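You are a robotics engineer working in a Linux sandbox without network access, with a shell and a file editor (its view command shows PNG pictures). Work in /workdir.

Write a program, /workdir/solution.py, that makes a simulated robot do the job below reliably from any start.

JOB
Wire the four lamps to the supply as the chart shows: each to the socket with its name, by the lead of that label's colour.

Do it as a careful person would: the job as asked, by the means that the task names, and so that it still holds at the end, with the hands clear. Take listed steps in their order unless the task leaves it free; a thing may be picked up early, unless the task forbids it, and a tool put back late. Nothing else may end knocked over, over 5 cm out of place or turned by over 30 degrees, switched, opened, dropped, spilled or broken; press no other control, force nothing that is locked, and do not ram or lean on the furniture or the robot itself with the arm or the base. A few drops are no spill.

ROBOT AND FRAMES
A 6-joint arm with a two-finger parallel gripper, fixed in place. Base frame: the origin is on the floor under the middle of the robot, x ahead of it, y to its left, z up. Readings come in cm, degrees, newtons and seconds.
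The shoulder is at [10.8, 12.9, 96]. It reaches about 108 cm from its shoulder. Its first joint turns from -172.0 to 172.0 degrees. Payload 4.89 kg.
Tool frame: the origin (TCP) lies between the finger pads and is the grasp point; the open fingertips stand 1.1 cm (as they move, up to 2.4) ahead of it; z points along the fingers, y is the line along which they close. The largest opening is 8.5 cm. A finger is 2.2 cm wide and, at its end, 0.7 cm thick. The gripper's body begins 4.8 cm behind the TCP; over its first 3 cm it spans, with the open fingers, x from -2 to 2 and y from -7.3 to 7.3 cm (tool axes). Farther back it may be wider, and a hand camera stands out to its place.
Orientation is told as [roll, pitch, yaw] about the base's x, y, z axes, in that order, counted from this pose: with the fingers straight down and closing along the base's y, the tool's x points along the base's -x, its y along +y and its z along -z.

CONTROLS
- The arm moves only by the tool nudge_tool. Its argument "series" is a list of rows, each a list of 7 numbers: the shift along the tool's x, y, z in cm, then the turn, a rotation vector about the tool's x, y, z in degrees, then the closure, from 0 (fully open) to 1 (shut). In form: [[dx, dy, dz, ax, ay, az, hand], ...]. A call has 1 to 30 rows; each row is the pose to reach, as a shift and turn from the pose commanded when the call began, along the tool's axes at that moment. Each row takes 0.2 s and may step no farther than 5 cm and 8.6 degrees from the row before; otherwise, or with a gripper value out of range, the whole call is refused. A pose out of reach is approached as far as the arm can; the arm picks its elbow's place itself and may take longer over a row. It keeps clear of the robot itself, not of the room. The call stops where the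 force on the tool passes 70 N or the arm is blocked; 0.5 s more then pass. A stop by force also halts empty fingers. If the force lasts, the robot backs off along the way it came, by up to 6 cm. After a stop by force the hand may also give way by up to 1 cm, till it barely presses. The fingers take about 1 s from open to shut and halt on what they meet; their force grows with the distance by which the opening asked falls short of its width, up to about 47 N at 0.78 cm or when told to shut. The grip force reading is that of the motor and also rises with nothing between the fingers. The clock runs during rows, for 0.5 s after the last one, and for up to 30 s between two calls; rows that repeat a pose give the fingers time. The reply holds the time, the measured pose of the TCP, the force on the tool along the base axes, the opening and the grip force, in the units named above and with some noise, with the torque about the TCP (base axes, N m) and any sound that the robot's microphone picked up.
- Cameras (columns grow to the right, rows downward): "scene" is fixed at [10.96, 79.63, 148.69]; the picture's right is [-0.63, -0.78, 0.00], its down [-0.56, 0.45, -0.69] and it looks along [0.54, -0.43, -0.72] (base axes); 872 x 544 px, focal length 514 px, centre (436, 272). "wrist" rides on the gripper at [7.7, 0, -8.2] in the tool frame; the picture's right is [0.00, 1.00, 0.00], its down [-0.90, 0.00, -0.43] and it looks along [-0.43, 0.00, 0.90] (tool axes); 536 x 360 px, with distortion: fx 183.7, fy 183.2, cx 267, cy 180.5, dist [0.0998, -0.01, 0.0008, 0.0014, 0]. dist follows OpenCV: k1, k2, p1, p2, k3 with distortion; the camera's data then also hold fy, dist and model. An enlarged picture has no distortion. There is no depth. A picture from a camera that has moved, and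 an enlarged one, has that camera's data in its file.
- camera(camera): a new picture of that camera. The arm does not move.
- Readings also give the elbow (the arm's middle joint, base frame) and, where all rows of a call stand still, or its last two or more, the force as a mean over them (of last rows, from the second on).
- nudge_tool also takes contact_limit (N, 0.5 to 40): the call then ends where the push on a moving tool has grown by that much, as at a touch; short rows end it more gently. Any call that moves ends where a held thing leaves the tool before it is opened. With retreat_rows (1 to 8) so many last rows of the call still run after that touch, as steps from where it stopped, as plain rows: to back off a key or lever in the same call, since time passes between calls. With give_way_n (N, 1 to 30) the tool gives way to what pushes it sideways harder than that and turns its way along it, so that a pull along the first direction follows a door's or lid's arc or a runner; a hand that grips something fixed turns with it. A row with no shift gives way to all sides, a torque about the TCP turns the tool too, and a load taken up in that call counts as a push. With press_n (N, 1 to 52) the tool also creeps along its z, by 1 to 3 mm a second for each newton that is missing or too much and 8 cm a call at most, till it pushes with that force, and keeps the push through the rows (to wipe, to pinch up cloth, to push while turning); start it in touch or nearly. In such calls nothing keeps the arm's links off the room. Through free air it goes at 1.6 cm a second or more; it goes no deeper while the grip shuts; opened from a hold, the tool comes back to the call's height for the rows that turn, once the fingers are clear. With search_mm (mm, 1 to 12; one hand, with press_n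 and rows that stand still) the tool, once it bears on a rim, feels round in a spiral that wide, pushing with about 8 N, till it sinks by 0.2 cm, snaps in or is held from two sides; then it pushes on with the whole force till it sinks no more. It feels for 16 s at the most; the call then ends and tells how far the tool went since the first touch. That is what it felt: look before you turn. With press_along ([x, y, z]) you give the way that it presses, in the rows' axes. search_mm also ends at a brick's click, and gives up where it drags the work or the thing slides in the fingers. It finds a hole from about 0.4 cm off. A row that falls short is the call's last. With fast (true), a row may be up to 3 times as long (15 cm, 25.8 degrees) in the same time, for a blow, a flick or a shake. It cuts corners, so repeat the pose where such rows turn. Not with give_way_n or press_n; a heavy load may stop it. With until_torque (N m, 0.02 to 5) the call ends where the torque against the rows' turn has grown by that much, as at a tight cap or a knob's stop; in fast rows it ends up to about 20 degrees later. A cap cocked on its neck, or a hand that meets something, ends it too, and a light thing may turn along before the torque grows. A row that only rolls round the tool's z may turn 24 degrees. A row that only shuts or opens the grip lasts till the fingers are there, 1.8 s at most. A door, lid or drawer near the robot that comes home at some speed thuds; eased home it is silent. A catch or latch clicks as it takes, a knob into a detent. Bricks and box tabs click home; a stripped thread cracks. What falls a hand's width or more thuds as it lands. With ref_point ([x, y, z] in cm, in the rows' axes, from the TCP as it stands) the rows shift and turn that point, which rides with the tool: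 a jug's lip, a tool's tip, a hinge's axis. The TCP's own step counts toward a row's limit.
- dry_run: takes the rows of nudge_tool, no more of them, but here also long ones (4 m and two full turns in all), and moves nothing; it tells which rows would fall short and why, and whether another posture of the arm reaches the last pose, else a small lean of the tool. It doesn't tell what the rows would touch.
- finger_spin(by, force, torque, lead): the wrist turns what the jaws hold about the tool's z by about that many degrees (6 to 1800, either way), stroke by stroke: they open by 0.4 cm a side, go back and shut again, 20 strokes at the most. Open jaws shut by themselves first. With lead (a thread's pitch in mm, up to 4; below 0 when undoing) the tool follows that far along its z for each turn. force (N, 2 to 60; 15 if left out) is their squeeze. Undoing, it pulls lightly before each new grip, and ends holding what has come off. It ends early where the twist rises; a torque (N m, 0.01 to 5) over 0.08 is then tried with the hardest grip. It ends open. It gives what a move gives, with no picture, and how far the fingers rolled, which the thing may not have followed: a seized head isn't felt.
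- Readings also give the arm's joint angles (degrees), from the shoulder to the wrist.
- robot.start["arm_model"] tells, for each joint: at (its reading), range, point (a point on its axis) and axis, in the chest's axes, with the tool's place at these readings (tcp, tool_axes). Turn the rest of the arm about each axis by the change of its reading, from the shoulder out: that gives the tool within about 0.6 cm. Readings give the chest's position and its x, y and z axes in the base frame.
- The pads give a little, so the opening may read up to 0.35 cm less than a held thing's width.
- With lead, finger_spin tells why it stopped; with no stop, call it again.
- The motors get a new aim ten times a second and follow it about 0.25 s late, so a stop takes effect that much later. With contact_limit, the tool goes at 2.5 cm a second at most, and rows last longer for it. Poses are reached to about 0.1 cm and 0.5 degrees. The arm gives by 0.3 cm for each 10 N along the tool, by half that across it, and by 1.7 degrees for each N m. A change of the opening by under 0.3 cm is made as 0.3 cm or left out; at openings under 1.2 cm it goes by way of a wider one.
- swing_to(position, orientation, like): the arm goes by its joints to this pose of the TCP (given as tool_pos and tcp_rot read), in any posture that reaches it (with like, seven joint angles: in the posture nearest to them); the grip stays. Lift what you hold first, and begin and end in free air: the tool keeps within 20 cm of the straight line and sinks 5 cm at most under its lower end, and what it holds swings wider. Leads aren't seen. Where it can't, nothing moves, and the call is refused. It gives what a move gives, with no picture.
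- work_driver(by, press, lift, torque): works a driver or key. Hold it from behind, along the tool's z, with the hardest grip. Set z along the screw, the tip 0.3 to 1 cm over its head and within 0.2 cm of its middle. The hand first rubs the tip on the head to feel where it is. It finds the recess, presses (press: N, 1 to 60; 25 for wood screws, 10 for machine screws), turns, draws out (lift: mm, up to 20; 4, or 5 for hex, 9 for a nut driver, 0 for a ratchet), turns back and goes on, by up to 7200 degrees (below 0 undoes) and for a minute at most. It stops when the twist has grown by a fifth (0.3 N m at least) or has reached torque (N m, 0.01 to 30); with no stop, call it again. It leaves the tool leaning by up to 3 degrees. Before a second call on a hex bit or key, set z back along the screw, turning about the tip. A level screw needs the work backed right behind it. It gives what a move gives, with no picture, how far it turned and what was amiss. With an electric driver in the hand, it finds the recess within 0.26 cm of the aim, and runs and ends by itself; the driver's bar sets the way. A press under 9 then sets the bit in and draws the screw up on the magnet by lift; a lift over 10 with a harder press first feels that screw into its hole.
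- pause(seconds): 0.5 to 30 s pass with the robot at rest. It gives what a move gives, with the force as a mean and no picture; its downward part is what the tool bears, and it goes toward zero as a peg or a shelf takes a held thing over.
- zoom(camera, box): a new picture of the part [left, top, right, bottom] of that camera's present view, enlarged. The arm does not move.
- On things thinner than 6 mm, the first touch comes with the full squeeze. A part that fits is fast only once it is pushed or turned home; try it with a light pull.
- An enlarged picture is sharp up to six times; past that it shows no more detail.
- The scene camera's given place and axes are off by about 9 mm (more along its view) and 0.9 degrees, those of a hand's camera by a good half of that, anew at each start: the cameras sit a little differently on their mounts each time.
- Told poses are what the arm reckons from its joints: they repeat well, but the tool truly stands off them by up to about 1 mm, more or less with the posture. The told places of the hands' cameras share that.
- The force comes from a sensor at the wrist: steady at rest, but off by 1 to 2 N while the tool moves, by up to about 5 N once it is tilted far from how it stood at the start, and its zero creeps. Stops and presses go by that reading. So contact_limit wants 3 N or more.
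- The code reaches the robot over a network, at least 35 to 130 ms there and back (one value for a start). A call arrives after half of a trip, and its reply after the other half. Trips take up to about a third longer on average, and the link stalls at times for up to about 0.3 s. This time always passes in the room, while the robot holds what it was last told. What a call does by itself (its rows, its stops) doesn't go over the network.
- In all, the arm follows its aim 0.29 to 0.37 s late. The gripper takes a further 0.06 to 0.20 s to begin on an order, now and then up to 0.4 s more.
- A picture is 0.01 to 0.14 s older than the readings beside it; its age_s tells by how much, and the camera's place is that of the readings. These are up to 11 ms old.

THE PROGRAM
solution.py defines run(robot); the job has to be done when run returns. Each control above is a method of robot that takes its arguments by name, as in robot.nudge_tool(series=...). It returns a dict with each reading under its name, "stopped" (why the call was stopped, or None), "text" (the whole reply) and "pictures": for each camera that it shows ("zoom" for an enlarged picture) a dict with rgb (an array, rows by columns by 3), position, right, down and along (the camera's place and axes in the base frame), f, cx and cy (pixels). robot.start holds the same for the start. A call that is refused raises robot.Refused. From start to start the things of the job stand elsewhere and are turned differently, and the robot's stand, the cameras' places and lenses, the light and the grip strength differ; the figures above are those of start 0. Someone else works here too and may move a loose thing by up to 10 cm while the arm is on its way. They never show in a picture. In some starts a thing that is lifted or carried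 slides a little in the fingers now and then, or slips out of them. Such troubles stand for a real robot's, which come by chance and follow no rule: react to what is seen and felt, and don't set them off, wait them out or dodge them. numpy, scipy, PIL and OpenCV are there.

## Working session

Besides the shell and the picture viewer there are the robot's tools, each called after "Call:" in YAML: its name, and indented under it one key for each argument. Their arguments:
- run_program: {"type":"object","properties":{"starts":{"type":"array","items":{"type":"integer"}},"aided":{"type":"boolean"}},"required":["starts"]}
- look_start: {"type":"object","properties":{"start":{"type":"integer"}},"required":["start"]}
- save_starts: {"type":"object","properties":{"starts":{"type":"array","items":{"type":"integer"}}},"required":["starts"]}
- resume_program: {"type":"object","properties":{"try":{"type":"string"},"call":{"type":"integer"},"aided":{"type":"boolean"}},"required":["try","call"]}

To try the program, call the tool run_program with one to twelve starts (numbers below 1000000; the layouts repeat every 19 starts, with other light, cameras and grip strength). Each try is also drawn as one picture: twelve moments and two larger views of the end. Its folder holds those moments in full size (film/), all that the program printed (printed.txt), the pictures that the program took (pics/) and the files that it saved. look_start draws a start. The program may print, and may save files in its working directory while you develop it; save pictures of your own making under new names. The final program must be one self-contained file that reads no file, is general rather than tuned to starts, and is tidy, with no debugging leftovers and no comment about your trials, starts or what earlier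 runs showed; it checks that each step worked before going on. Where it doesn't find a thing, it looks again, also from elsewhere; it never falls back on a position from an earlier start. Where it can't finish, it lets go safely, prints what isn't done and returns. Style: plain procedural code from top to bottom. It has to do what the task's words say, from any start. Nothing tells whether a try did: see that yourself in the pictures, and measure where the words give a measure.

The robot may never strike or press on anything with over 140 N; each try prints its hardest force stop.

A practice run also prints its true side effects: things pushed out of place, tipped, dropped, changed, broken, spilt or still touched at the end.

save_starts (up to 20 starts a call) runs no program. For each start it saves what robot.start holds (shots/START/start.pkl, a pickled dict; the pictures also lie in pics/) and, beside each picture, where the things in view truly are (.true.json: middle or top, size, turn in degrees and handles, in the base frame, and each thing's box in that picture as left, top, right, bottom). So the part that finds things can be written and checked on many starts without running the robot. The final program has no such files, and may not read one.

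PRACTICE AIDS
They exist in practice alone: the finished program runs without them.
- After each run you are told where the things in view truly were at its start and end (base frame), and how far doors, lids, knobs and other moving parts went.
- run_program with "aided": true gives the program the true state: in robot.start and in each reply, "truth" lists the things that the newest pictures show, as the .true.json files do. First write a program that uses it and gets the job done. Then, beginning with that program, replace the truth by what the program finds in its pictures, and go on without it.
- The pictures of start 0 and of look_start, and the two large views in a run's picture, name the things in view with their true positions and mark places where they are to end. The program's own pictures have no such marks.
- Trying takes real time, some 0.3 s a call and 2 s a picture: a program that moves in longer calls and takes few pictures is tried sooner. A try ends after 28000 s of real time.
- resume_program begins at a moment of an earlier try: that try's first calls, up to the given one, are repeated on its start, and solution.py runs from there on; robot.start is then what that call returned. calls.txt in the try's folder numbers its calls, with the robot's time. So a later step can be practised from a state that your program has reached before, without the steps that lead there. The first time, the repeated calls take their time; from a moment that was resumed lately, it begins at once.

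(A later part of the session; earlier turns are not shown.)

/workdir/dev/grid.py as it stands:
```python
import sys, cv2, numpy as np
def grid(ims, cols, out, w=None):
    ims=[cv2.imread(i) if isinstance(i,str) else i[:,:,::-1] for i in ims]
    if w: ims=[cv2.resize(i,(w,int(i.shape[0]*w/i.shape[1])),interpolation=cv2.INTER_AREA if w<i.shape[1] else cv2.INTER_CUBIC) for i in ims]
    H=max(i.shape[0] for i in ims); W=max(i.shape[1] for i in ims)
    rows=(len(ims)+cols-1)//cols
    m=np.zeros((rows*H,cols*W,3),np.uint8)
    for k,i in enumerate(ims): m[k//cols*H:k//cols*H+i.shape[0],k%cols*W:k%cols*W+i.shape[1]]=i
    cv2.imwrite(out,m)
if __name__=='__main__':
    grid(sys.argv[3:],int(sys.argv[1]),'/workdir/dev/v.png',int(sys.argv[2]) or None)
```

```bash
cd /workdir; ls -d runs/*; python3 dev/grid.py 4 0 $(ls runs/*_start19/pics/*zoom.png)
```

```text
runs/002_start1
runs/003_start0
runs/004_start0
runs/005_start0
runs/006_start0
runs/007_start0
runs/008_start0
runs/010_start0
runs/011_start0
runs/011_start19
```

View /workdir/dev/v.png

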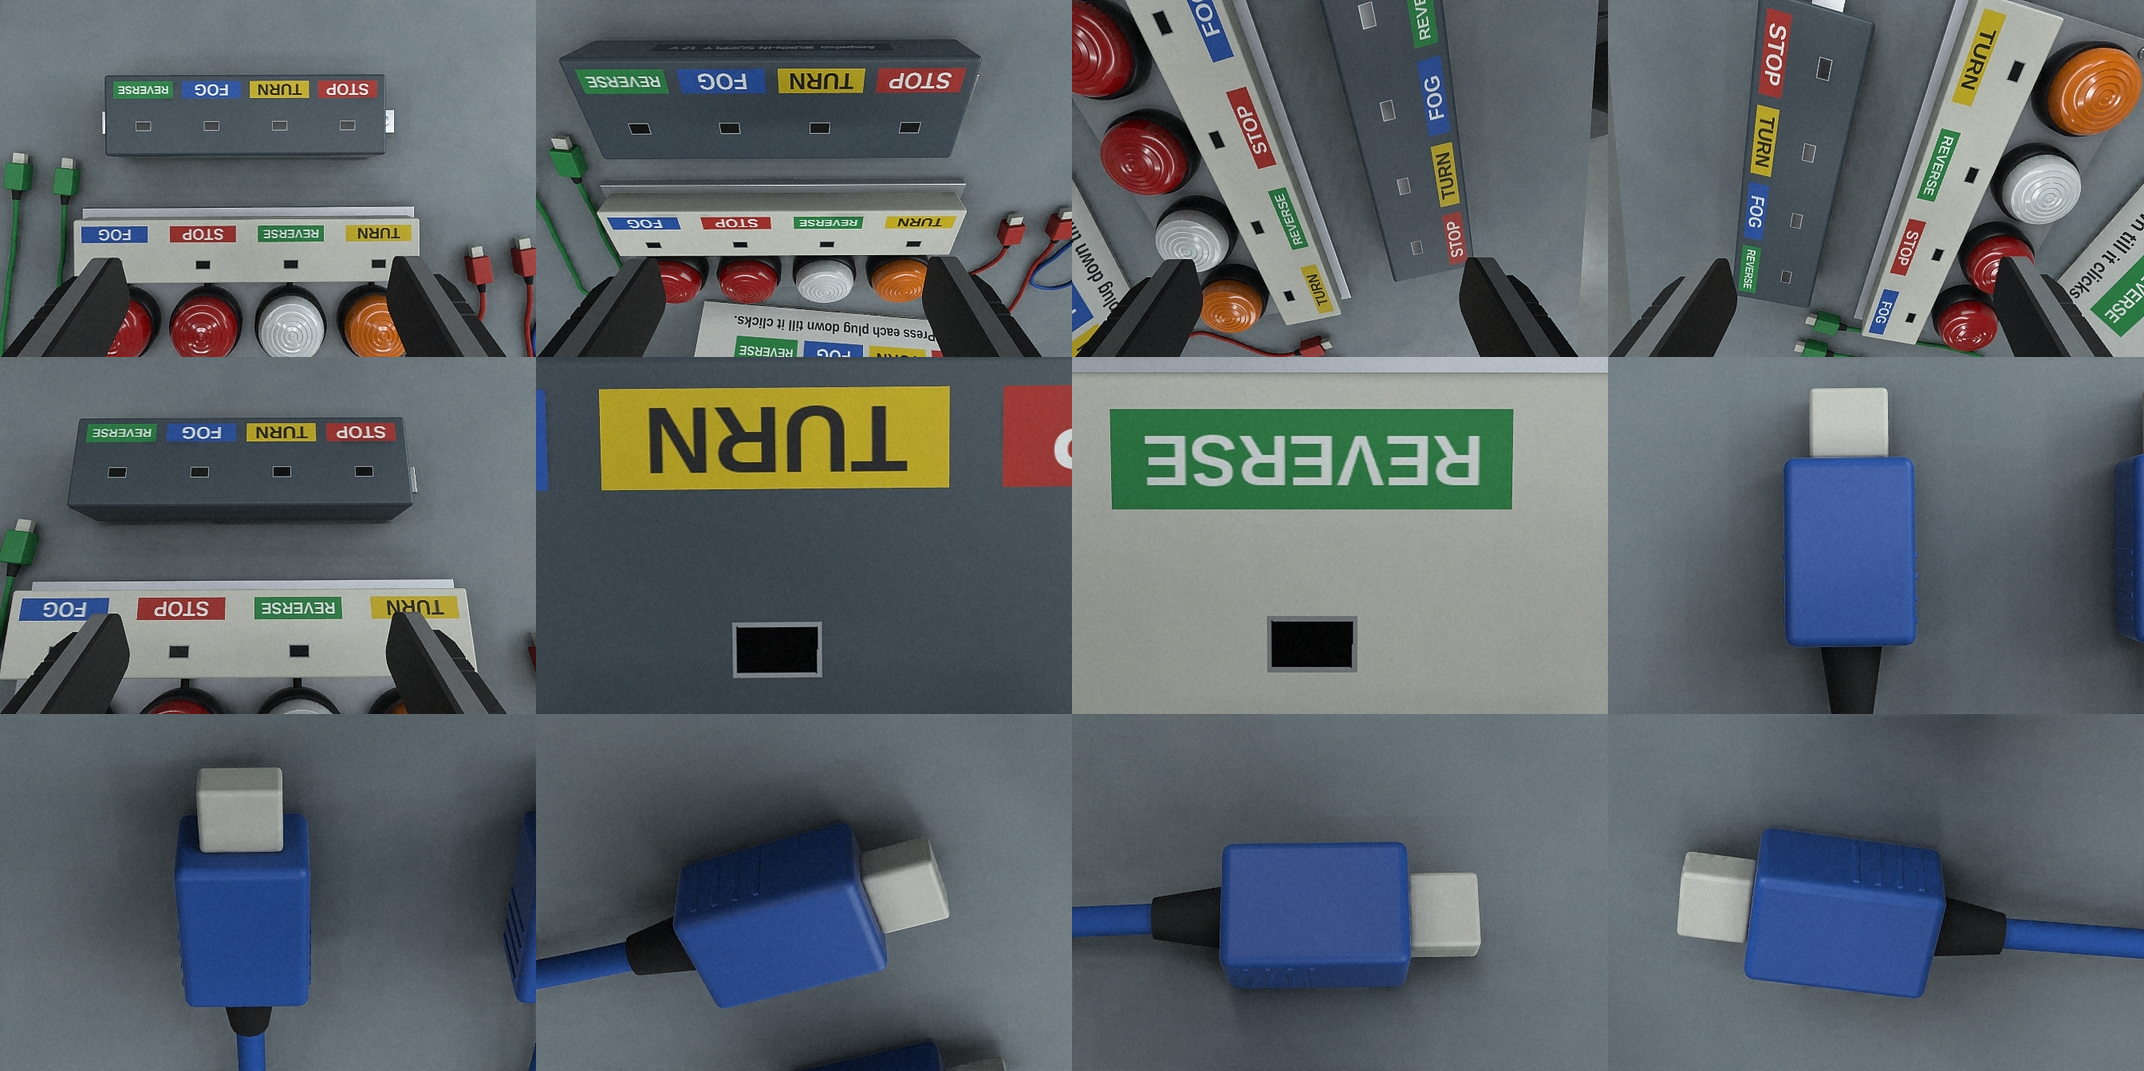

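```bash
cd /workdir && ls . dev src runs && cat src/a_base.py && cat src/b_strips.py
```

```text
.:
dev
pics
runs
shots
solution.py
src
start0

dev:
cal0.pkl
cal1.py
e1.py
e2.py
e3.py
e4.py
e5.py
e6.py
e7.py
e8.py
grid.py
layouts.pkl
lib0.py
load.py
m0.png
m1.png
m2.png
m3.png
m4.png
mont.py
t.py
tr.py
v.png

runs:
002_start1
003_start0
004_start0
005_start0
006_start0
007_start0
008_start0
010_start0
011_start0
011_start19

src:
a_base.py
b_strips.py
"""Wire four lamps to the supply, each by the lead of its label's colour.

Units are cm, degrees and newtons. A plug's axes are its width, its thickness
and the way its nose points; its place is the middle of its coloured body.
"""
from itertools import permutations, product

import cv2
import numpy as np
from scipy.ndimage import map_coordinates
from scipy.optimize import least_squares
from scipy.spatial.transform import Rotation

UP = np.array([0.0, 0.0, 1.0])
HUES = {"red": (2, 13), "yellow": (51, 13), "green": (136, 24), "blue": (-138, 22)}

# The two socket strips: socket pitch, label size, label-to-socket distance, height over the bench.
STRIPS = {
    "supply": {"pitch": 6.0, "label": (5.25, 1.54), "reach": 3.19, "height": 4.2},
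    "lamp": {"pitch": 8.0, "label": (5.96, 1.47), "reach": 2.81, "height": 3.4},
}

# The plug: half sizes of body and nose, and the length of nose and sleeve.
BODY = np.array([0.9, 0.7, 1.3])
NOSE = np.array([0.58, 0.33, 0.5])
STUB = 1.0
CORD = 42.0

# The hand: jaw stroke, fingertip ahead of the TCP, half a finger's width, camera place and axes.
STROKE, TIP, PAD = 8.5, 2.43, 1.1
EYE = np.array([7.7, 0.0, -8.2])
EYE_AXES = np.array([[0.0, -0.9022, -0.4313], [1.0, 0.0, 0.0], [0.0, -0.4313, 0.9022]])

# What is known about this start; filled in as the robot looks and moves.
world = {}


# ---------------------------------------------------------------- geometry

def unit(v):
    v = np.asarray(v, float)
    return v / (np.linalg.norm(v, axis=-1, keepdims=True) + 1e-12)


def heading(degrees):
    a = np.radians(degrees)
    return np.stack([np.cos(a), np.sin(a), 0 * a], -1)


def azimuth(v):
    return np.degrees(np.arctan2(v[..., 1], v[..., 0]))


def turned(vector):
    return Rotation.from_rotvec(vector, degrees=True).as_matrix()


def angle_between(a, b):
    return np.degrees(np.arccos(np.clip(np.sum(unit(a) * unit(b), -1), -1, 1)))


def tool_axes(head, slant):
    """Camera toward the azimuth head; the fingers swing that way from straight down by slant."""
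    h, a = heading(head), np.radians(slant)
    z = h * np.sin(a) - UP * np.cos(a)
    x = h * np.cos(a) + UP * np.sin(a)
    return np.column_stack([x, np.cross(z, x), z])


# ---------------------------------------------------------------- pictures

def view_of(picture):
    """A picture with its camera as told: place, axes as columns, lens."""
    axes = np.column_stack([picture["right"], picture["down"], picture["along"]])
    left, _, right = np.linalg.svd(axes)
    dist = picture.get("dist")
    return {"rgb": np.ascontiguousarray(picture["rgb"]), "at": np.array(picture["position"], float),
            "axes": left @ right, "f": np.array([picture["f"], picture.get("fy", picture["f"])]),
            "c": np.array([picture["cx"], picture["cy"]]),
            "dist": None if dist is None else np.array(dist, float), "maps": {}}


def remounted(view, mount):
    """The view with its camera shifted and turned on its mount."""
    return {**view, "at": view["at"] + view["axes"] @ mount[:3], "axes": view["axes"] @ turned(mount[3:])}


def project(view, points):
    q = (np.asarray(points, float) - view["at"]) @ view["axes"]
    depth = np.maximum(q[..., 2], 1e-3)
    x, y = q[..., 0] / depth, q[..., 1] / depth
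    if view["dist"] is not None:
        k1, k2, p1, p2, k3 = view["dist"]
        r2 = np.minimum(x * x + y * y, 4.0)
        g = 1 + r2 * (k1 + r2 * (k2 + r2 * k3))
        x, y = (x * g + 2 * p1 * x * y + p2 * (r2 + 2 * x * x),
                y * g + p1 * (r2 + 2 * y * y) + 2 * p2 * x * y)
    return np.stack([x, y], -1) * view["f"] + view["c"]


def rays(view, pixels):
    q = (np.asarray(pixels, float).reshape(-1, 2) - view["c"]) / view["f"]
    if view["dist"] is not None:
        q = cv2.undistortPointsIter(q[:, None], np.eye(3), view["dist"], None, None, (3, 30, 1e-6))[:, 0]
    return unit(np.column_stack([q, np.ones(len(q))]) @ view["axes"].T)


def on_level(view, pixels, z):
    d = rays(view, pixels)
    return view["at"] + d * ((z - view["at"][2]) / np.minimum(d[:, 2], -1e-3))[:, None]


def in_picture(view, pixels, margin=0):
    size = np.array(view["rgb"].shape[1::-1])
    return np.all((pixels >= margin) & (pixels <= size - 1 - margin), -1)


def sample(image, pixels):
    return map_coordinates(image, [pixels[..., 1], pixels[..., 0]], order=1, mode="nearest")


def colour_map(view, colour):
    """Per pixel: how saturated it is in that colour, 0 for other hues."""
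    if not view["maps"]:
        f = cv2.GaussianBlur(view["rgb"].astype(np.float32), (0, 0), 0.7)
        few = f[::4, ::4].reshape(-1, 3)
        grey = few[(np.ptp(few, axis=1) < 0.2 * few.max(1)) & (few.max(1) > 60)]
        if len(grey) > 200:
            cast = grey.mean(0)
            f = f * (cast.mean() / cast)
        a, b = f[..., 0] - (f[..., 1] + f[..., 2]) / 2, (f[..., 1] - f[..., 2]) * 0.866
        hue, chroma = np.degrees(np.arctan2(b, a)), np.hypot(a, b)
        view["maps"]["light"] = f.mean(-1)
        view["maps"]["any"] = chroma / (f.max(-1) + 15)
        for name, (middle, spread) in HUES.items():
            off = np.abs((hue - middle + 180) % 360 - 180)
            view["maps"][name] = view["maps"]["any"] * np.clip((spread - off) / 4 + 0.5, 0, 1)
    return view["maps"][colour]


def patches(mask, least):
    """Convex outlines of a mask's patches, with their middles."""
    found = []
    for contour in cv2.findContours(mask.astype(np.uint8), cv2.RETR_EXTERNAL, cv2.CHAIN_APPROX_NONE)[0]:
        hull = cv2.convexHull(contour)
        m = cv2.moments(hull)
        if m["m00"] >= least:
            found.append((np.array([m["m10"], m["m01"]]) / m["m00"], hull[:, 0].astype(float)))
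    return found


# ---------------------------------------------------------------- the socket strips

def label_rows(view):
    """Evenly spaced rows of the four label colours, laid on a level 100 cm under the camera."""
    spots = {}
    for colour in HUES:
        strength = colour_map(view, colour)
        middles = []
        for threshold in (0.2, 0.32):
            mask = cv2.morphologyEx((strength > threshold).astype(np.uint8), cv2.MORPH_CLOSE, np.ones((3, 3)))
            middles += [middle for middle, _ in patches(mask, 12)]
        if not middles:
            return []
        spots[colour] = on_level(view, np.array(middles), view["at"][2] - 100)[:, :2]
    rows = []
    for order in permutations(HUES):
        first, last = spots[order[0]][:, None], spots[order[3]][None]
        pitch = np.linalg.norm(last - first, axis=-1) / 3
        miss = sum(np.linalg.norm((first + (last - first) * k / 3)[:, :, None] - spots[order[k]], axis=-1).min(-1)
                   for k in (1, 2)) / (pitch + 1e-6)
        for i, j in np.argwhere((miss < 0.22) & (pitch > 3) & (pitch < 40)):
            rows.append({"order": order, "middle": (first[i, 0] + last[0, j]) / 2, "pitch": pitch[i, j],
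                         "along": unit(last[0, j] - first[i, 0]), "miss": miss[i, j]})
    return rows


def find_strips(view):
    """Rough places of the supply and the lamp strip from one picture, or None."""
    best, least = None, 0.6
    wide, narrow = STRIPS["lamp"]["pitch"], STRIPS["supply"]["pitch"]
    for lamp, supply in permutations(label_rows(view), 2):
        along = lamp["along"]
        gap = (lamp["middle"] - supply["middle"]) * wide / lamp["pitch"]
        ratio = supply["pitch"] / lamp["pitch"] * wide / narrow
        skew = np.linalg.norm(supply["along"] - along)
        if abs(ratio - 1.02) > 0.09 or skew > 0.15 or abs(gap @ along) > 8:
            continue
        cost = lamp["miss"] + supply["miss"] + 3 * abs(ratio - 1.02) + skew
        if 8 < gap @ [-along[1], along[0]] < 22 and cost < least:
            best, least = {"lamp": lamp, "supply": supply}, cost
    if best is None:
        return None
    drop = 100 * wide / best["lamp"]["pitch"] + STRIPS["lamp"]["height"]
    strips = {}
    for name, row in best.items():
        down = drop - STRIPS[name]["height"]
        middle = view["at"][:2] + (row["middle"] - view["at"][:2]) * down / 100
        strips[name] = {"order": row["order"], "middle": np.r_[middle, view["at"][2] - down],
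                        "yaw": float(azimuth(row["along"]))}
    return strips


def strip_point(strip, along, across, up=0.0):
    """A point told from the middle of a strip's label row."""
    return (strip["middle"] + np.multiply.outer(along, heading(strip["yaw"]))
            + np.multiply.outer(across, heading(strip["yaw"] + 90)) + np.multiply.outer(up, UP))


def place_in_row(name, strip, colour):
    return (strip["order"].index(colour) - 1.5) * STRIPS[name]["pitch"]


def label_corners(name, strip, colour):
    length, width = STRIPS[name]["label"]
    return strip_point(strip, place_in_row(name, strip, colour) + np.array([-1, 1, 1, -1]) * length / 2,
                       np.array([-1, -1, 1, 1]) * width / 2)


def socket_of(name, colour):
    strip = world["strips"][name]
    return strip_point(strip, place_in_row(name, strip, colour), STRIPS[name]["reach"])
```

```bash
cd /workdir && cat dev/lib0.py && cat dev/e8.py && cat dev/cal1.py && cat dev/load.py dev/grid.py
```

```text
import pickle, time
import numpy as np, cv2
from scipy.spatial.transform import Rotation as Rot

R0 = np.diag([-1.0, 1.0, -1.0])
UP = np.array([0, 0, 1.0])
CAM_P = np.array([7.7, 0, -8.2])
CAM_R = np.array([[0, 1, 0], [-0.9022, 0, -0.4313], [-0.4313, 0, 0.9022]]).T
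S = {'n': 0}
def unit(v):
    v = np.asarray(v, float); return v / np.linalg.norm(v)
def pose(r=None):
    r = r or S['r']
    return np.array(r['tool_pos'], float), Rot.from_euler('xyz', r['tcp_rot'], degrees=True).as_matrix() @ R0
def note(r, show=False):
    if 'tool_pos' in r: S['r'] = r
    if show or r.get('stopped'): print(r['text'].replace('\n', ' | '))
    return r
def rows_to(p, R, hand, step=4.0, turn=8.0, frm=None):
    p0, R0_ = pose()
    ps, Rs = frm if frm is not None else (p0, R0_)
    rv = Rot.from_matrix(Rs.T @ R).as_rotvec()
    n = int(max(1, np.ceil(np.linalg.norm(p - ps) / step), np.ceil(np.degrees(np.linalg.norm(rv)) / turn)))
    out = []
    for k in range(1, n + 1):
        pk = ps + (p - ps) * k / n
        Rk = Rs @ Rot.from_rotvec(rv * k / n).as_matrix()
        out.append([float(v) for v in (*(R0_.T @ (pk - p0)), *Rot.from_matrix(R0_.T @ Rk).as_rotvec(degrees=True), hand)])
    return out
def move(robot, p, R, hand=None, step=4.0, turn=8.0, show=False, **kw):
    if hand is None: hand = S.get('hand', 0.0)
    S['hand'] = hand
    p = np.asarray(p, float)
    while True:
        rows = rows_to(p, R, hand, step, turn)
        r = note(robot.nudge_tool(series=rows[:30], **kw), show)
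        if len(rows) <= 30 or r['stopped']: return r
def tool_R(head, tilt):
    """head: azimuth (deg) of tool x; tilt>0: fingers point toward head (camera on top)."""
    h = np.array([np.cos(np.radians(head)), np.sin(np.radians(head)), 0])
    t = np.radians(tilt)
    z = h * np.sin(t) - UP * np.cos(t); x = h * np.cos(t) + UP * np.sin(t)
    return np.column_stack([x, np.cross(z, x), z])
def cam_pose(target, dist, R):
    return np.asarray(target, float) - dist * (R @ CAM_R[:, 2]) - R @ CAM_P
def project(pic, P):
    P = np.atleast_2d(P) - pic['position']
    x = P @ pic['right'] / (P @ pic['along']); y = P @ pic['down'] / (P @ pic['along'])
    if pic.get('dist') is not None:
        k1, k2, p1, p2, k3 = pic['dist']; r2 = x * x + y * y
        g = 1 + k1 * r2 + k2 * r2 ** 2 + k3 * r2 ** 3
        x, y = x * g + 2 * p1 * x * y + p2 * (r2 + 2 * x * x), y * g + p1 * (r2 + 2 * y * y) + 2 * p2 * x * y
    return np.column_stack([pic['cx'] + pic['f'] * x, pic['cy'] + pic.get('fy', pic['f']) * y])
def keep(r, name):
    S['n'] += 1
    pickle.dump({k: v for k, v in r.items()} | {'state': {k: v for k, v in S['r'].items() if k != 'pictures'}}, open(f"k{S['n']:03d}_{name}.pkl", 'wb'))
    return r
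def shot(robot, cam, name, box=None):
    r = robot.camera(camera=cam) if box is None else robot.zoom(camera=cam, box=[float(b) for b in box])
    keep(r, name)
    return list(r['pictures'].values())[0]
def zoom_at(robot, cam, pic, P, k, name):
    c = project(pic, P)[0]; h, w = pic['rgb'].shape[:2]
    bw, bh = w / k, h / k
    l = np.clip(c[0] - bw / 2, 0, w - bw); t = np.clip(c[1] - bh / 2, 0, h - bh)
    return shot(robot, cam, name, [l, t, l + bw, t + bh])
def grip(robot, hand, n=1):
    S['hand'] = hand
    return note(robot.nudge_tool(series=[[0, 0, 0, 0, 0, 0, hand]] * n))
def brief(tag, r=None):
    r = r or S['r']
    print(tag, r['t'], r['tool_pos'], r['tcp_rot'], 'F', r['contact_force'], 'T', r['wrist_torque'], 'w', r['grip_width'], r['gripper_force'], 'q', r['joint angles'], r['stopped'], [k + ':' + str(r[k]) for k in r if k not in ('stopped', 'text', 't', 'tool_pos', 'tcp_rot', 'contact_force', 'wrist_torque', 'grip_width', 'gripper_force', 'joint angles', 'elbow', "joints allow a turn about the tool's z of", 'chest position', 'chest axes', 'truth', 'pictures')])
def plugs(robot, colour, name='s', at=None, k=2):
    if at is None: r = robot.camera(camera='scene')
    else:
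        pic = robot.start['pictures']['scene'] if 'scene' in robot.start['pictures'] else S['scene']
        c = project(pic, at)[0]; h, w = pic['rgb'].shape[:2]; bw, bh = w / k, h / k
        l = float(np.clip(c[0] - bw / 2, 0, w - bw)); t = float(np.clip(c[1] - bh / 2, 0, h - bh))
        r = robot.zoom(camera='scene', box=[l, t, l + bw, t + bh])
    keep(r, name)
    out = [t for t in r.get('truth', []) if t['name'] == colour + ' plug']
    print('   ', name, [(t['centre'], t.get('yaw'), t.get('tilt')) for t in out])
    return out
def az(a): return np.array([np.cos(np.radians(a)), np.sin(np.radians(a)), 0])
def grasp_pose(c, head, a, L=2.43, gap=0.15):
    """c: plug centre; pad's front corner 0.15 short of the body's front."""
    s, k = np.sin(np.radians(a)), np.cos(np.radians(a))
    p = np.asarray(c, float) + az(head) * (1.3 - 0.2 - L * s - 1.1 * k)
    p[2] = 74 + gap + L * k + 1.1 * abs(s)
    return p, tool_R(head, a)
def run(robot):
    note(robot.start)
    U, V = az(-45), az(45)
    c = np.array([60, 34, 77.8])
    move(robot, [55, 30, 100], tool_R(-135, 0), 0.0)
    for head, tilt, d in [(-135, 25, 30), (-135, -12, 26), (-60, 0, 26), (-210, 0, 26), (-135, 38, 24)]:
        R = tool_R(head, tilt)
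        if head == -210: move(robot, cam_pose(c, d, tool_R(-135, 0)), tool_R(-135, 0))
        r = move(robot, cam_pose(c, d, R), R, 0.0); note(robot.pause(seconds=0.5))
        pic = shot(robot, 'wrist', 'over')
        z = zoom_at(robot, 'wrist', pic, c, 1.7, 'cal')
    R = tool_R(-135, 20)
    for s, name in ((np.array([57.59, 29.40, 78.2]) - 3 * U, 'sup'), (np.array([66.46, 38.29, 77.4]) - 4 * U, 'lam')):
        move(robot, cam_pose(s - 1.5 * V, 16.5, R), R); note(robot.pause(seconds=0.5))
        zoom_at(robot, 'wrist', shot(robot, 'wrist', 'over'), s - 1.5 * V, 5.5, name)
    move(robot, [50, 40, 98], tool_R(-135, 0))
    c = np.array([34.8, 56.1, 74.7])
    for head, tilt in [(-152, 25.5), (-152, -15), (-80, -15), (-62, 45), (28-360+100, -10)]:
        R = tool_R(head, tilt)
        if head < -200: move(robot, cam_pose(c, 20, tool_R(-150, 0)), tool_R(-150, 0))
        move(robot, cam_pose(c, 17, R), R); note(robot.pause(seconds=0.5)); brief('view')
        zoom_at(robot, 'wrist', shot(robot, 'wrist', 'over'), c, 6, 'plug')
import sys, glob; sys.path.insert(0,'dev')
from lib0 import *
from scipy.optimize import least_squares
from scipy.ndimage import map_coordinates
HUES={'red':0,'yellow':25,'green':72,'blue':110}
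def masks(rgb):
    hsv=cv2.cvtColor(cv2.GaussianBlur(rgb,(0,0),0.7),cv2.COLOR_RGB2HSV).astype(int)
    out={}
    for c,h in HUES.items():
        d=np.abs((hsv[...,0]-h+90)%180-90)
        out[c]=((d<(7 if c in('red','yellow') else 15))&(hsv[...,1]>115)&(hsv[...,2]>50)).astype(np.uint8)
    return out
def quads(pic):
    rgb=pic['rgb']; out=[]
    for c,m in masks(rgb).items():
        m=cv2.morphologyEx(m,cv2.MORPH_CLOSE,np.ones((3,3)))
        for k in cv2.findContours(m,cv2.RETR_EXTERNAL,cv2.CHAIN_APPROX_NONE)[0]:
            h=cv2.convexHull(k)
            if cv2.contourArea(h)<300: continue
            q=cv2.approxPolyN(h.astype(np.float32),4).reshape(-1,2).astype(float)
            if len(q)!=4 or q.min()<4 or q[:,0].max()>rgb.shape[1]-5 or q[:,1].max()>rgb.shape[0]-5: continue
            if cv2.contourArea(q.astype(np.float32))*0.93>cv2.contourArea(h): continue
            ok=True
            for it in range(2):
                lines=[]
                for i in range(4):
                    a,b=q[i],q[(i+1)%4]; t=unit(b-a); n=np.array([t[1],-t[0]])
                    if n@(a-q.mean(0))<0: n=-n
                    base=a+np.linspace(.15,.85,20)[:,None]*(b-a); s=np.arange(-2,3.01,.25)
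                    P=base[:,None]+s[None,:,None]*n
                    v=np.stack([map_coordinates(rgb[...,j].astype(float),[P[...,1],P[...,0]],order=1) for j in range(3)],-1)
                    ch=v-v.mean(-1,keepdims=True); i0=np.median(ch[:,:2].mean(1),0); o0=np.median(ch[:,-2:].mean(1),0)
                    w=np.clip(((ch-o0)@(i0-o0))/((i0-o0)@(i0-o0)),-.2,1.2)
                    e=s[0]+np.trapezoid(w,s,axis=1)
                    L=cv2.fitLine((base+e[:,None]*n).astype(np.float32),cv2.DIST_HUBER,0,.01,.01)[:,0]
                    lines.append(np.cross([L[2],L[3],1],[L[2]+L[0],L[3]+L[1],1]))
                q=np.array([np.cross(lines[i-1],lines[i]) for i in range(4)]); q=q[:,:2]/q[:,2:]
            out.append((c,q))
    return out
def ray(pic,q):
    q=np.atleast_2d(q)
    return ((q[:,0]-pic['cx'])/pic['f'])[:,None]*pic['right']+((q[:,1]-pic['cy'])/pic['f'])[:,None]*pic['down']+pic['along']
def on_plane(pic,q,z):
    d=ray(pic,q); return pic['position']+d*((z-pic['position'][2])/d[:,2])[:,None]
def fix(pic,x):
    A=np.column_stack([pic['right'],pic['down'],pic['along']]); B=A@Rot.from_rotvec(x[3:6]).as_matrix()
    return pic|{'position':pic['position']+A@x[:3],'right':B[:,0],'down':B[:,1],'along':B[:,2]}
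if __name__=='__main__':
    pics=[pickle.load(open(f,'rb'))['pictures']['zoom'] for f in sorted(glob.glob('runs/004_start0/*_z.pkl'))]
    U=unit([0.695,-0.719,0]); V=np.cross(UP,U)
    obs=[]
    for i,p in enumerate(pics):
        for c,q in quads(p):
            P=on_plane(p,q,77.5); m=P.mean(0)
            u=(P-m)@U; v=(P-m)@V
            if np.ptp(u)<5.1 or abs(np.ptp(v)-1.6)>.4: continue
            b=int((m-[60,37,0])@V>-2.5)
            order=np.argsort((u>0)*2+(v>0))
            obs.append((i,b,c,q[order],P[order]))
    keys=sorted(set((o[1],o[2]) for o in obs))
    X0=np.array([np.median([o[4] for o in obs if (o[1],o[2])==k],0) for k in keys])
    def res(x):
        X=x[6:].reshape(-1,4,3); fp=[fix(p,x) for p in pics]
        return np.concatenate([(project(fp[i],X[keys.index((b,c))])-q).ravel() for i,b,c,q,_ in obs])
    s=least_squares(res,np.r_[np.zeros(6),X0.ravel()],loss='soft_l1')
    r=res(s.x).reshape(-1,4,2)
    print(len(obs),'mount',s.x[:3],np.degrees(s.x[3:6]),'rms',r.std(),np.median(abs(r)))
    for i in range(len(pics)): print(i,np.round(np.mean([r[k] for k,o in enumerate(obs) if o[0]==i] or [np.zeros((4,2))],(0,1)),2),end=' ')
    X=s.x[6:].reshape(-1,4,3); print()
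    for k,P in zip(keys,X): print(k,np.round(P.mean(0),3),np.round([np.linalg.norm(P[2]-P[0]),np.linalg.norm(P[3]-P[1]),np.linalg.norm(P[1]-P[0]),np.linalg.norm(P[3]-P[2])],3))
    pickle.dump((s.x,keys,X),open('dev/cal0.pkl','wb'))
    ims=[]
    for b in (0,1):
        P=np.array([X[j].mean(0) for j,k in enumerate(keys) if k[0]==b]); m=P.mean(0); u=np.linalg.svd(P-m)[2][0]; u*=np.sign(u@U); u[2]=0; v=np.cross(UP,u)
        print(b,m,np.degrees(np.arctan2(u[1],u[0])),(P-m)@u,(P-m)@v)
        gu,gv=np.meshgrid(np.arange(-16,16,.02),np.arange(5.5,-2.5,-.02))
        G=m+gu[...,None]*u+gv[...,None]*v
        for j in ([0,1] if b==0 else [0,2]):
            fp=fix(pics[j],s.x); q=project(fp,G.reshape(-1,3)).reshape(*gu.shape,2).astype(np.float32)
            im=cv2.remap(fp['rgb'],q[...,0],q[...,1],cv2.INTER_CUBIC)
            for t in range(0,1600,50): cv2.line(im,(t,0),(t,8),(255,0,255),1)
            for t in range(25,400,50): cv2.line(im,(0,t),(8,t),(255,0,255),1)
            ims.append(im)
    cv2.imwrite('dev/v.png',np.vstack(ims)[:,:,::-1])
import glob, pickle, json, sys, time
sys.path.insert(0,'/workdir/dev')
from grid import grid
exec(compile(''.join(open(f).read() for f in sorted(glob.glob('/workdir/src/*.py'))),'sol','exec'))
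np.set_printoptions(precision=2,suppress=True,linewidth=200)
import sys, cv2, numpy as np
def grid(ims, cols, out, w=None):
    ims=[cv2.imread(i) if isinstance(i,str) else i[:,:,::-1] for i in ims]
    if w: ims=[cv2.resize(i,(w,int(i.shape[0]*w/i.shape[1])),interpolation=cv2.INTER_AREA if w<i.shape[1] else cv2.INTER_CUBIC) for i in ims]
    H=max(i.shape[0] for i in ims); W=max(i.shape[1] for i in ims)
    rows=(len(ims)+cols-1)//cols
    m=np.zeros((rows*H,cols*W,3),np.uint8)
    for k,i in enumerate(ims): m[k//cols*H:k//cols*H+i.shape[0],k%cols*W:k%cols*W+i.shape[1]]=i
    cv2.imwrite(out,m)
if __name__=='__main__':
    grid(sys.argv[3:],int(sys.argv[1]),'/workdir/dev/v.png',int(sys.argv[2]) or None)
```

View /workdir/start0/pics/000_scene.png

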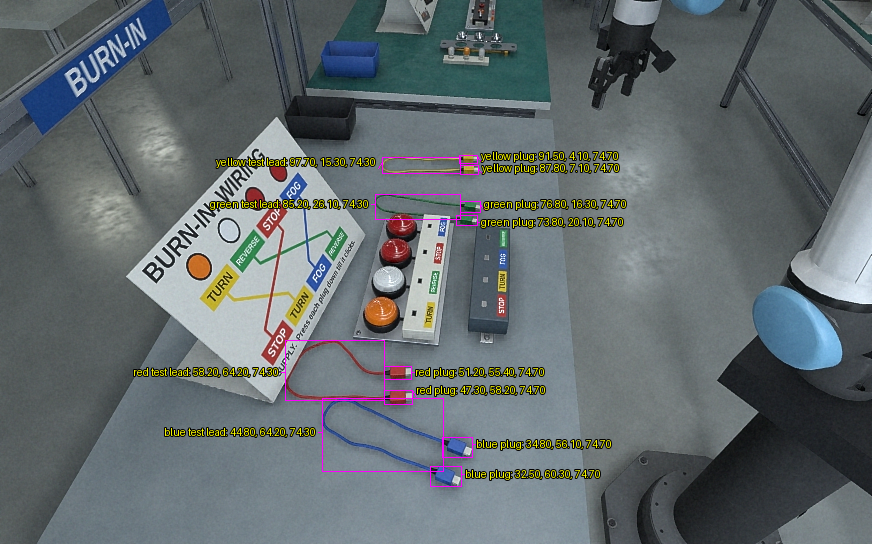

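```bash
cd /workdir && ls runs/011_start0 runs/011_start0/pics | head -80; cat > dev/t.py <<'EOF'
exec(open('/workdir/dev/load.py').read())
ims=[]
for f in sorted(glob.glob('runs/011_start0/k*_*.pkl')):
    d=pickle.load(open(f,'rb'))
    if 'zoom' in d['pictures']:
        ims.append(d['pictures']['zoom']['rgb']); print(f,ims[-1].shape,d['pictures']['zoom']['f'])
grid(ims,3,'dev/v.png',620)
EOF
python3 dev/t.py
```

```text
runs/011_start0:
calls.txt
film
film.png
k001_over.pkl
k002_cal.pkl
k003_over.pkl
k004_cal.pkl
k005_over.pkl
k006_cal.pkl
k007_over.pkl
k008_cal.pkl
k009_over.pkl
k010_cal.pkl
k011_over.pkl
k012_sup.pkl
k013_over.pkl
k014_lam.pkl
k015_over.pkl
k016_plug.pkl
k017_over.pkl
k018_plug.pkl
k019_over.pkl
k020_plug.pkl
k021_over.pkl
k022_plug.pkl
k023_over.pkl
k024_plug.pkl
pics
printed.txt
solution.py

runs/011_start0/pics:
000_scene.json
000_scene.png
000_wrist.json
000_wrist.png
005_wrist.json
005_wrist.png
006_zoom.json
006_zoom.png
009_wrist.json
009_wrist.png
010_zoom.json
010_zoom.png
014_wrist.json
014_wrist.png
015_zoom.json
015_zoom.png
020_wrist.json
020_wrist.png
021_zoom.json
021_zoom.png
025_wrist.json
025_wrist.png
026_zoom.json
026_zoom.png
029_wrist.json
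029_wrist.png
030_zoom.json
030_zoom.png
034_wrist.json
034_wrist.png
035_zoom.json
035_zoom.png
040_wrist.json
040_wrist.png
041_zoom.json
041_zoom.png
044_wrist.json
044_wrist.png
045_zoom.json
045_zoom.png
049_wrist.json
049_wrist.png
050_zoom.json
050_zoom.png
054_wrist.json
054_wrist.png
055_zoom.json
runs/011_start0/k002_cal.pkl (357, 536, 3) 318.5
runs/011_start0/k004_cal.pkl (357, 536, 3) 318.5
runs/011_start0/k006_cal.pkl (357, 536, 3) 318.5
runs/011_start0/k008_cal.pkl (357, 536, 3) 318.5
runs/011_start0/k010_cal.pkl (357, 536, 3) 318.5
runs/011_start0/k012_sup.pkl (357, 536, 3) 1003.9
runs/011_start0/k014_lam.pkl (357, 536, 3) 1003.9
runs/011_start0/k016_plug.pkl (357, 536, 3) 1093.2
runs/011_start0/k018_plug.pkl (357, 536, 3) 1094.6
runs/011_start0/k020_plug.pkl (357, 536, 3) 1093.2
runs/011_start0/k022_plug.pkl (357, 536, 3) 1094.6
runs/011_start0/k024_plug.pkl (357, 536, 3) 1094.6
```

View /workdir/dev/v.png

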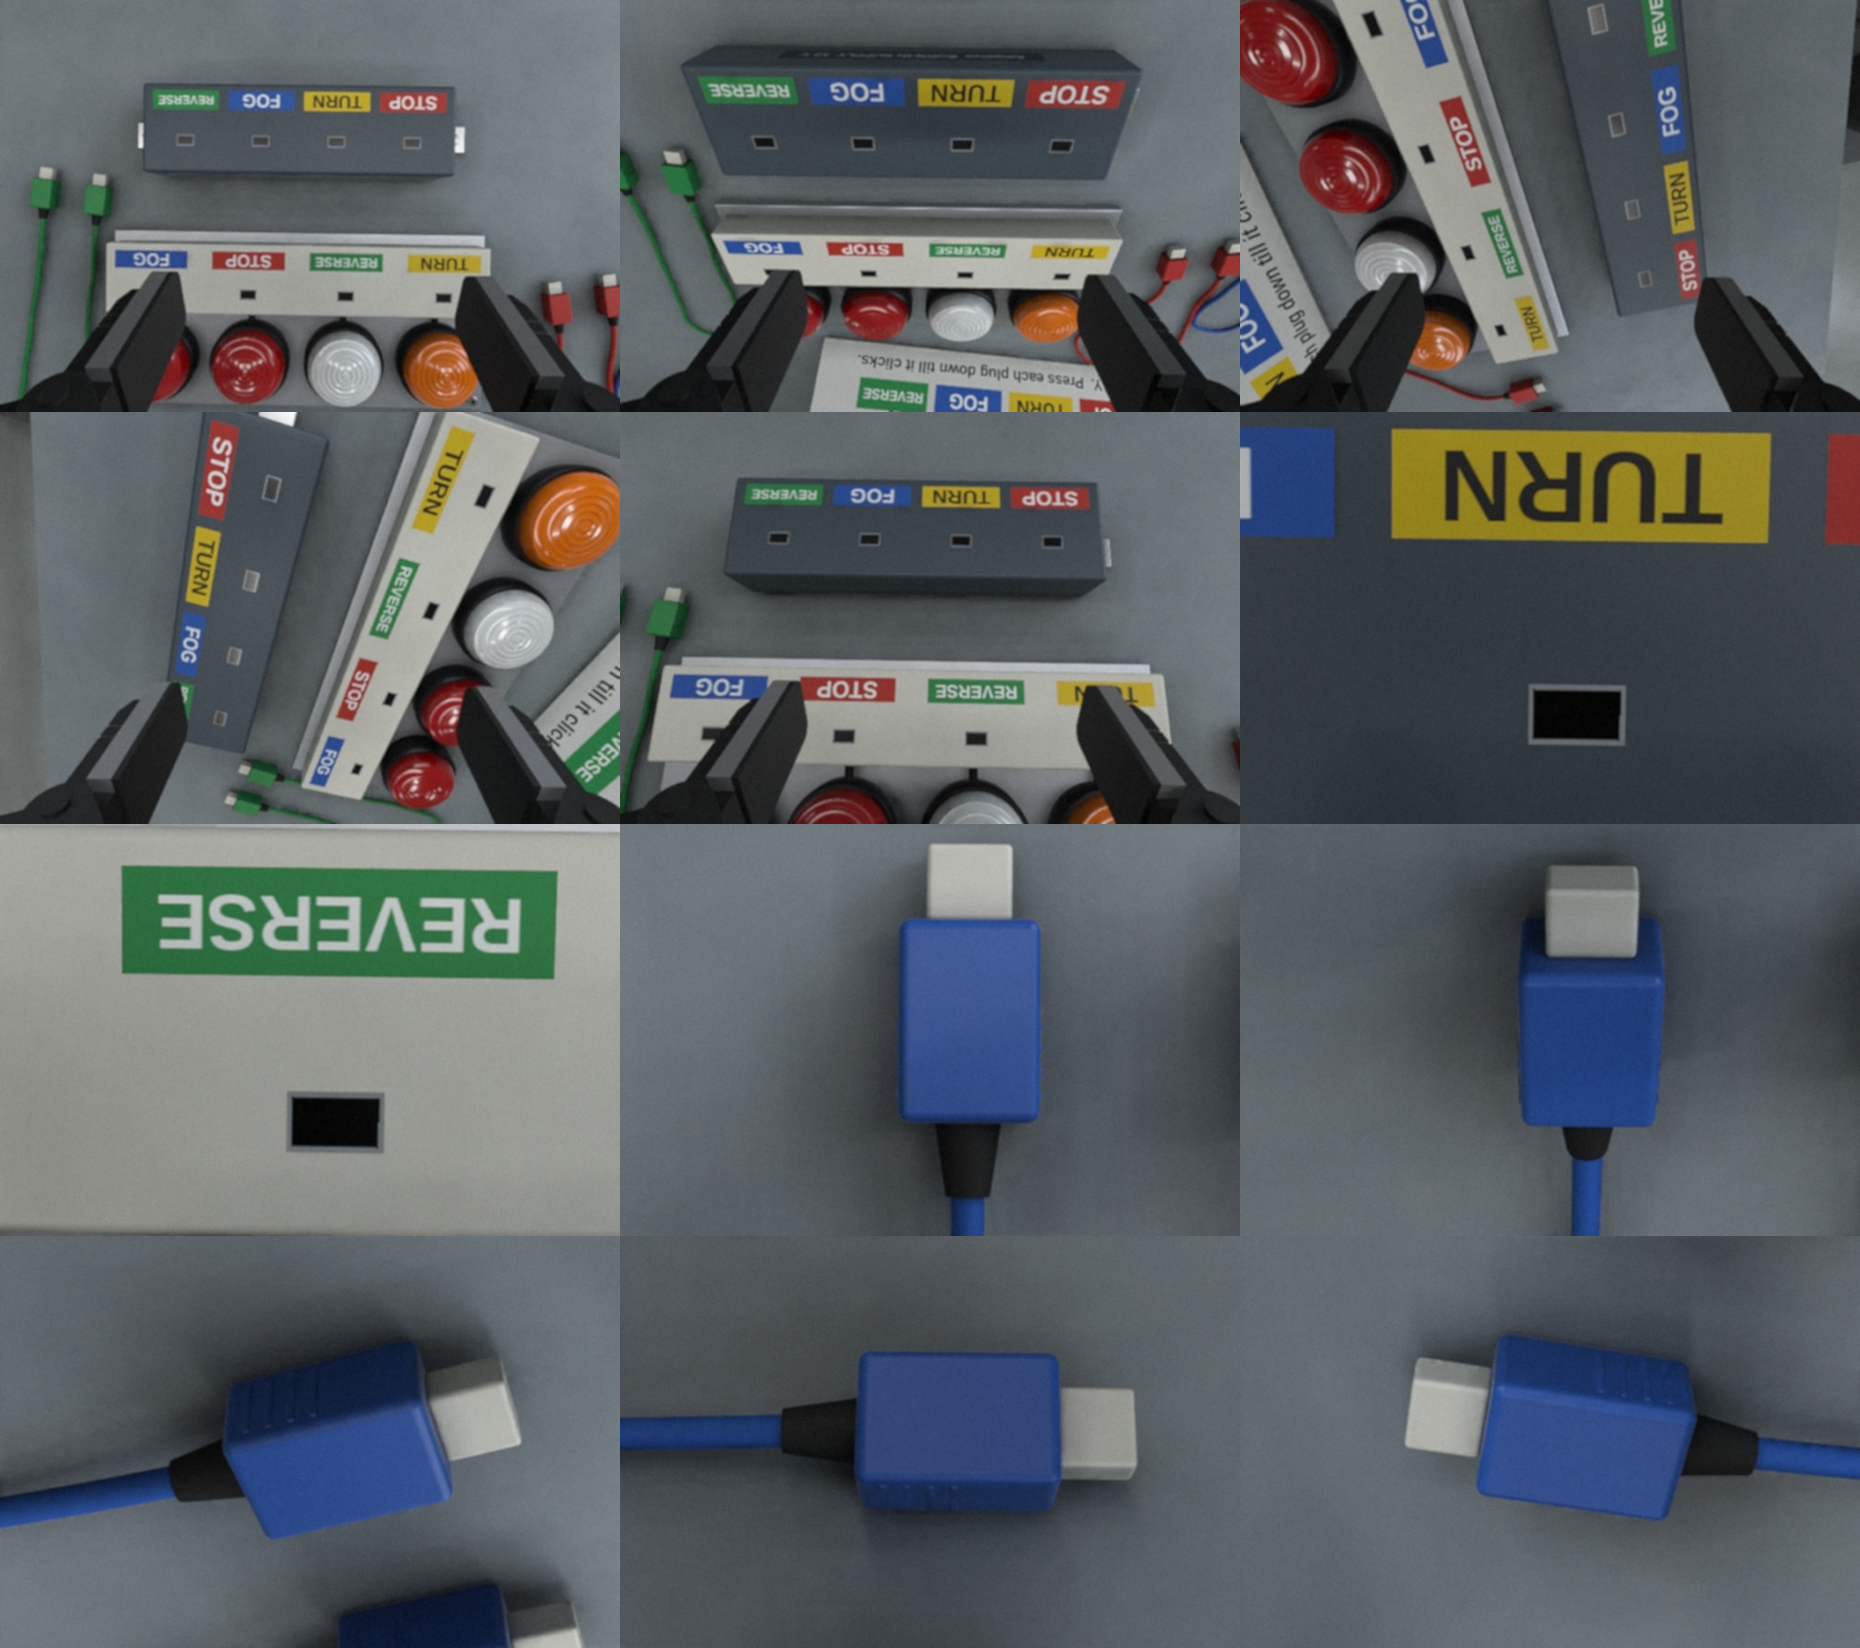

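```bash
cd /workdir && cat > dev/t.py <<'EOF'
exec(open('/workdir/dev/load.py').read())
ims=[]
for r in ('011_start0','011_start19'):
  for f,c in (('k012_sup',(291,262)),('k014_lam',(290,258))):
    d=pickle.load(open(f'runs/{r}/{f}.pkl','rb'))
    im=d['pictures']['zoom']['rgb']
    g=im.mean(-1); m=(cv2.GaussianBlur(g,(0,0),3)<22); m[:180]=0
    ys,xs=np.nonzero(m); c=(int(np.median(xs)),int(np.median(ys))) if len(xs) else c
    ims.append(np.clip(im[c[1]-45:c[1]+45,c[0]-65:c[0]+65].astype(float)*1.5,0,255).astype(np.uint8))
grid(ims,2,'dev/v.png',780)
EOF
python3 dev/t.py
```

```text
(no output)
```

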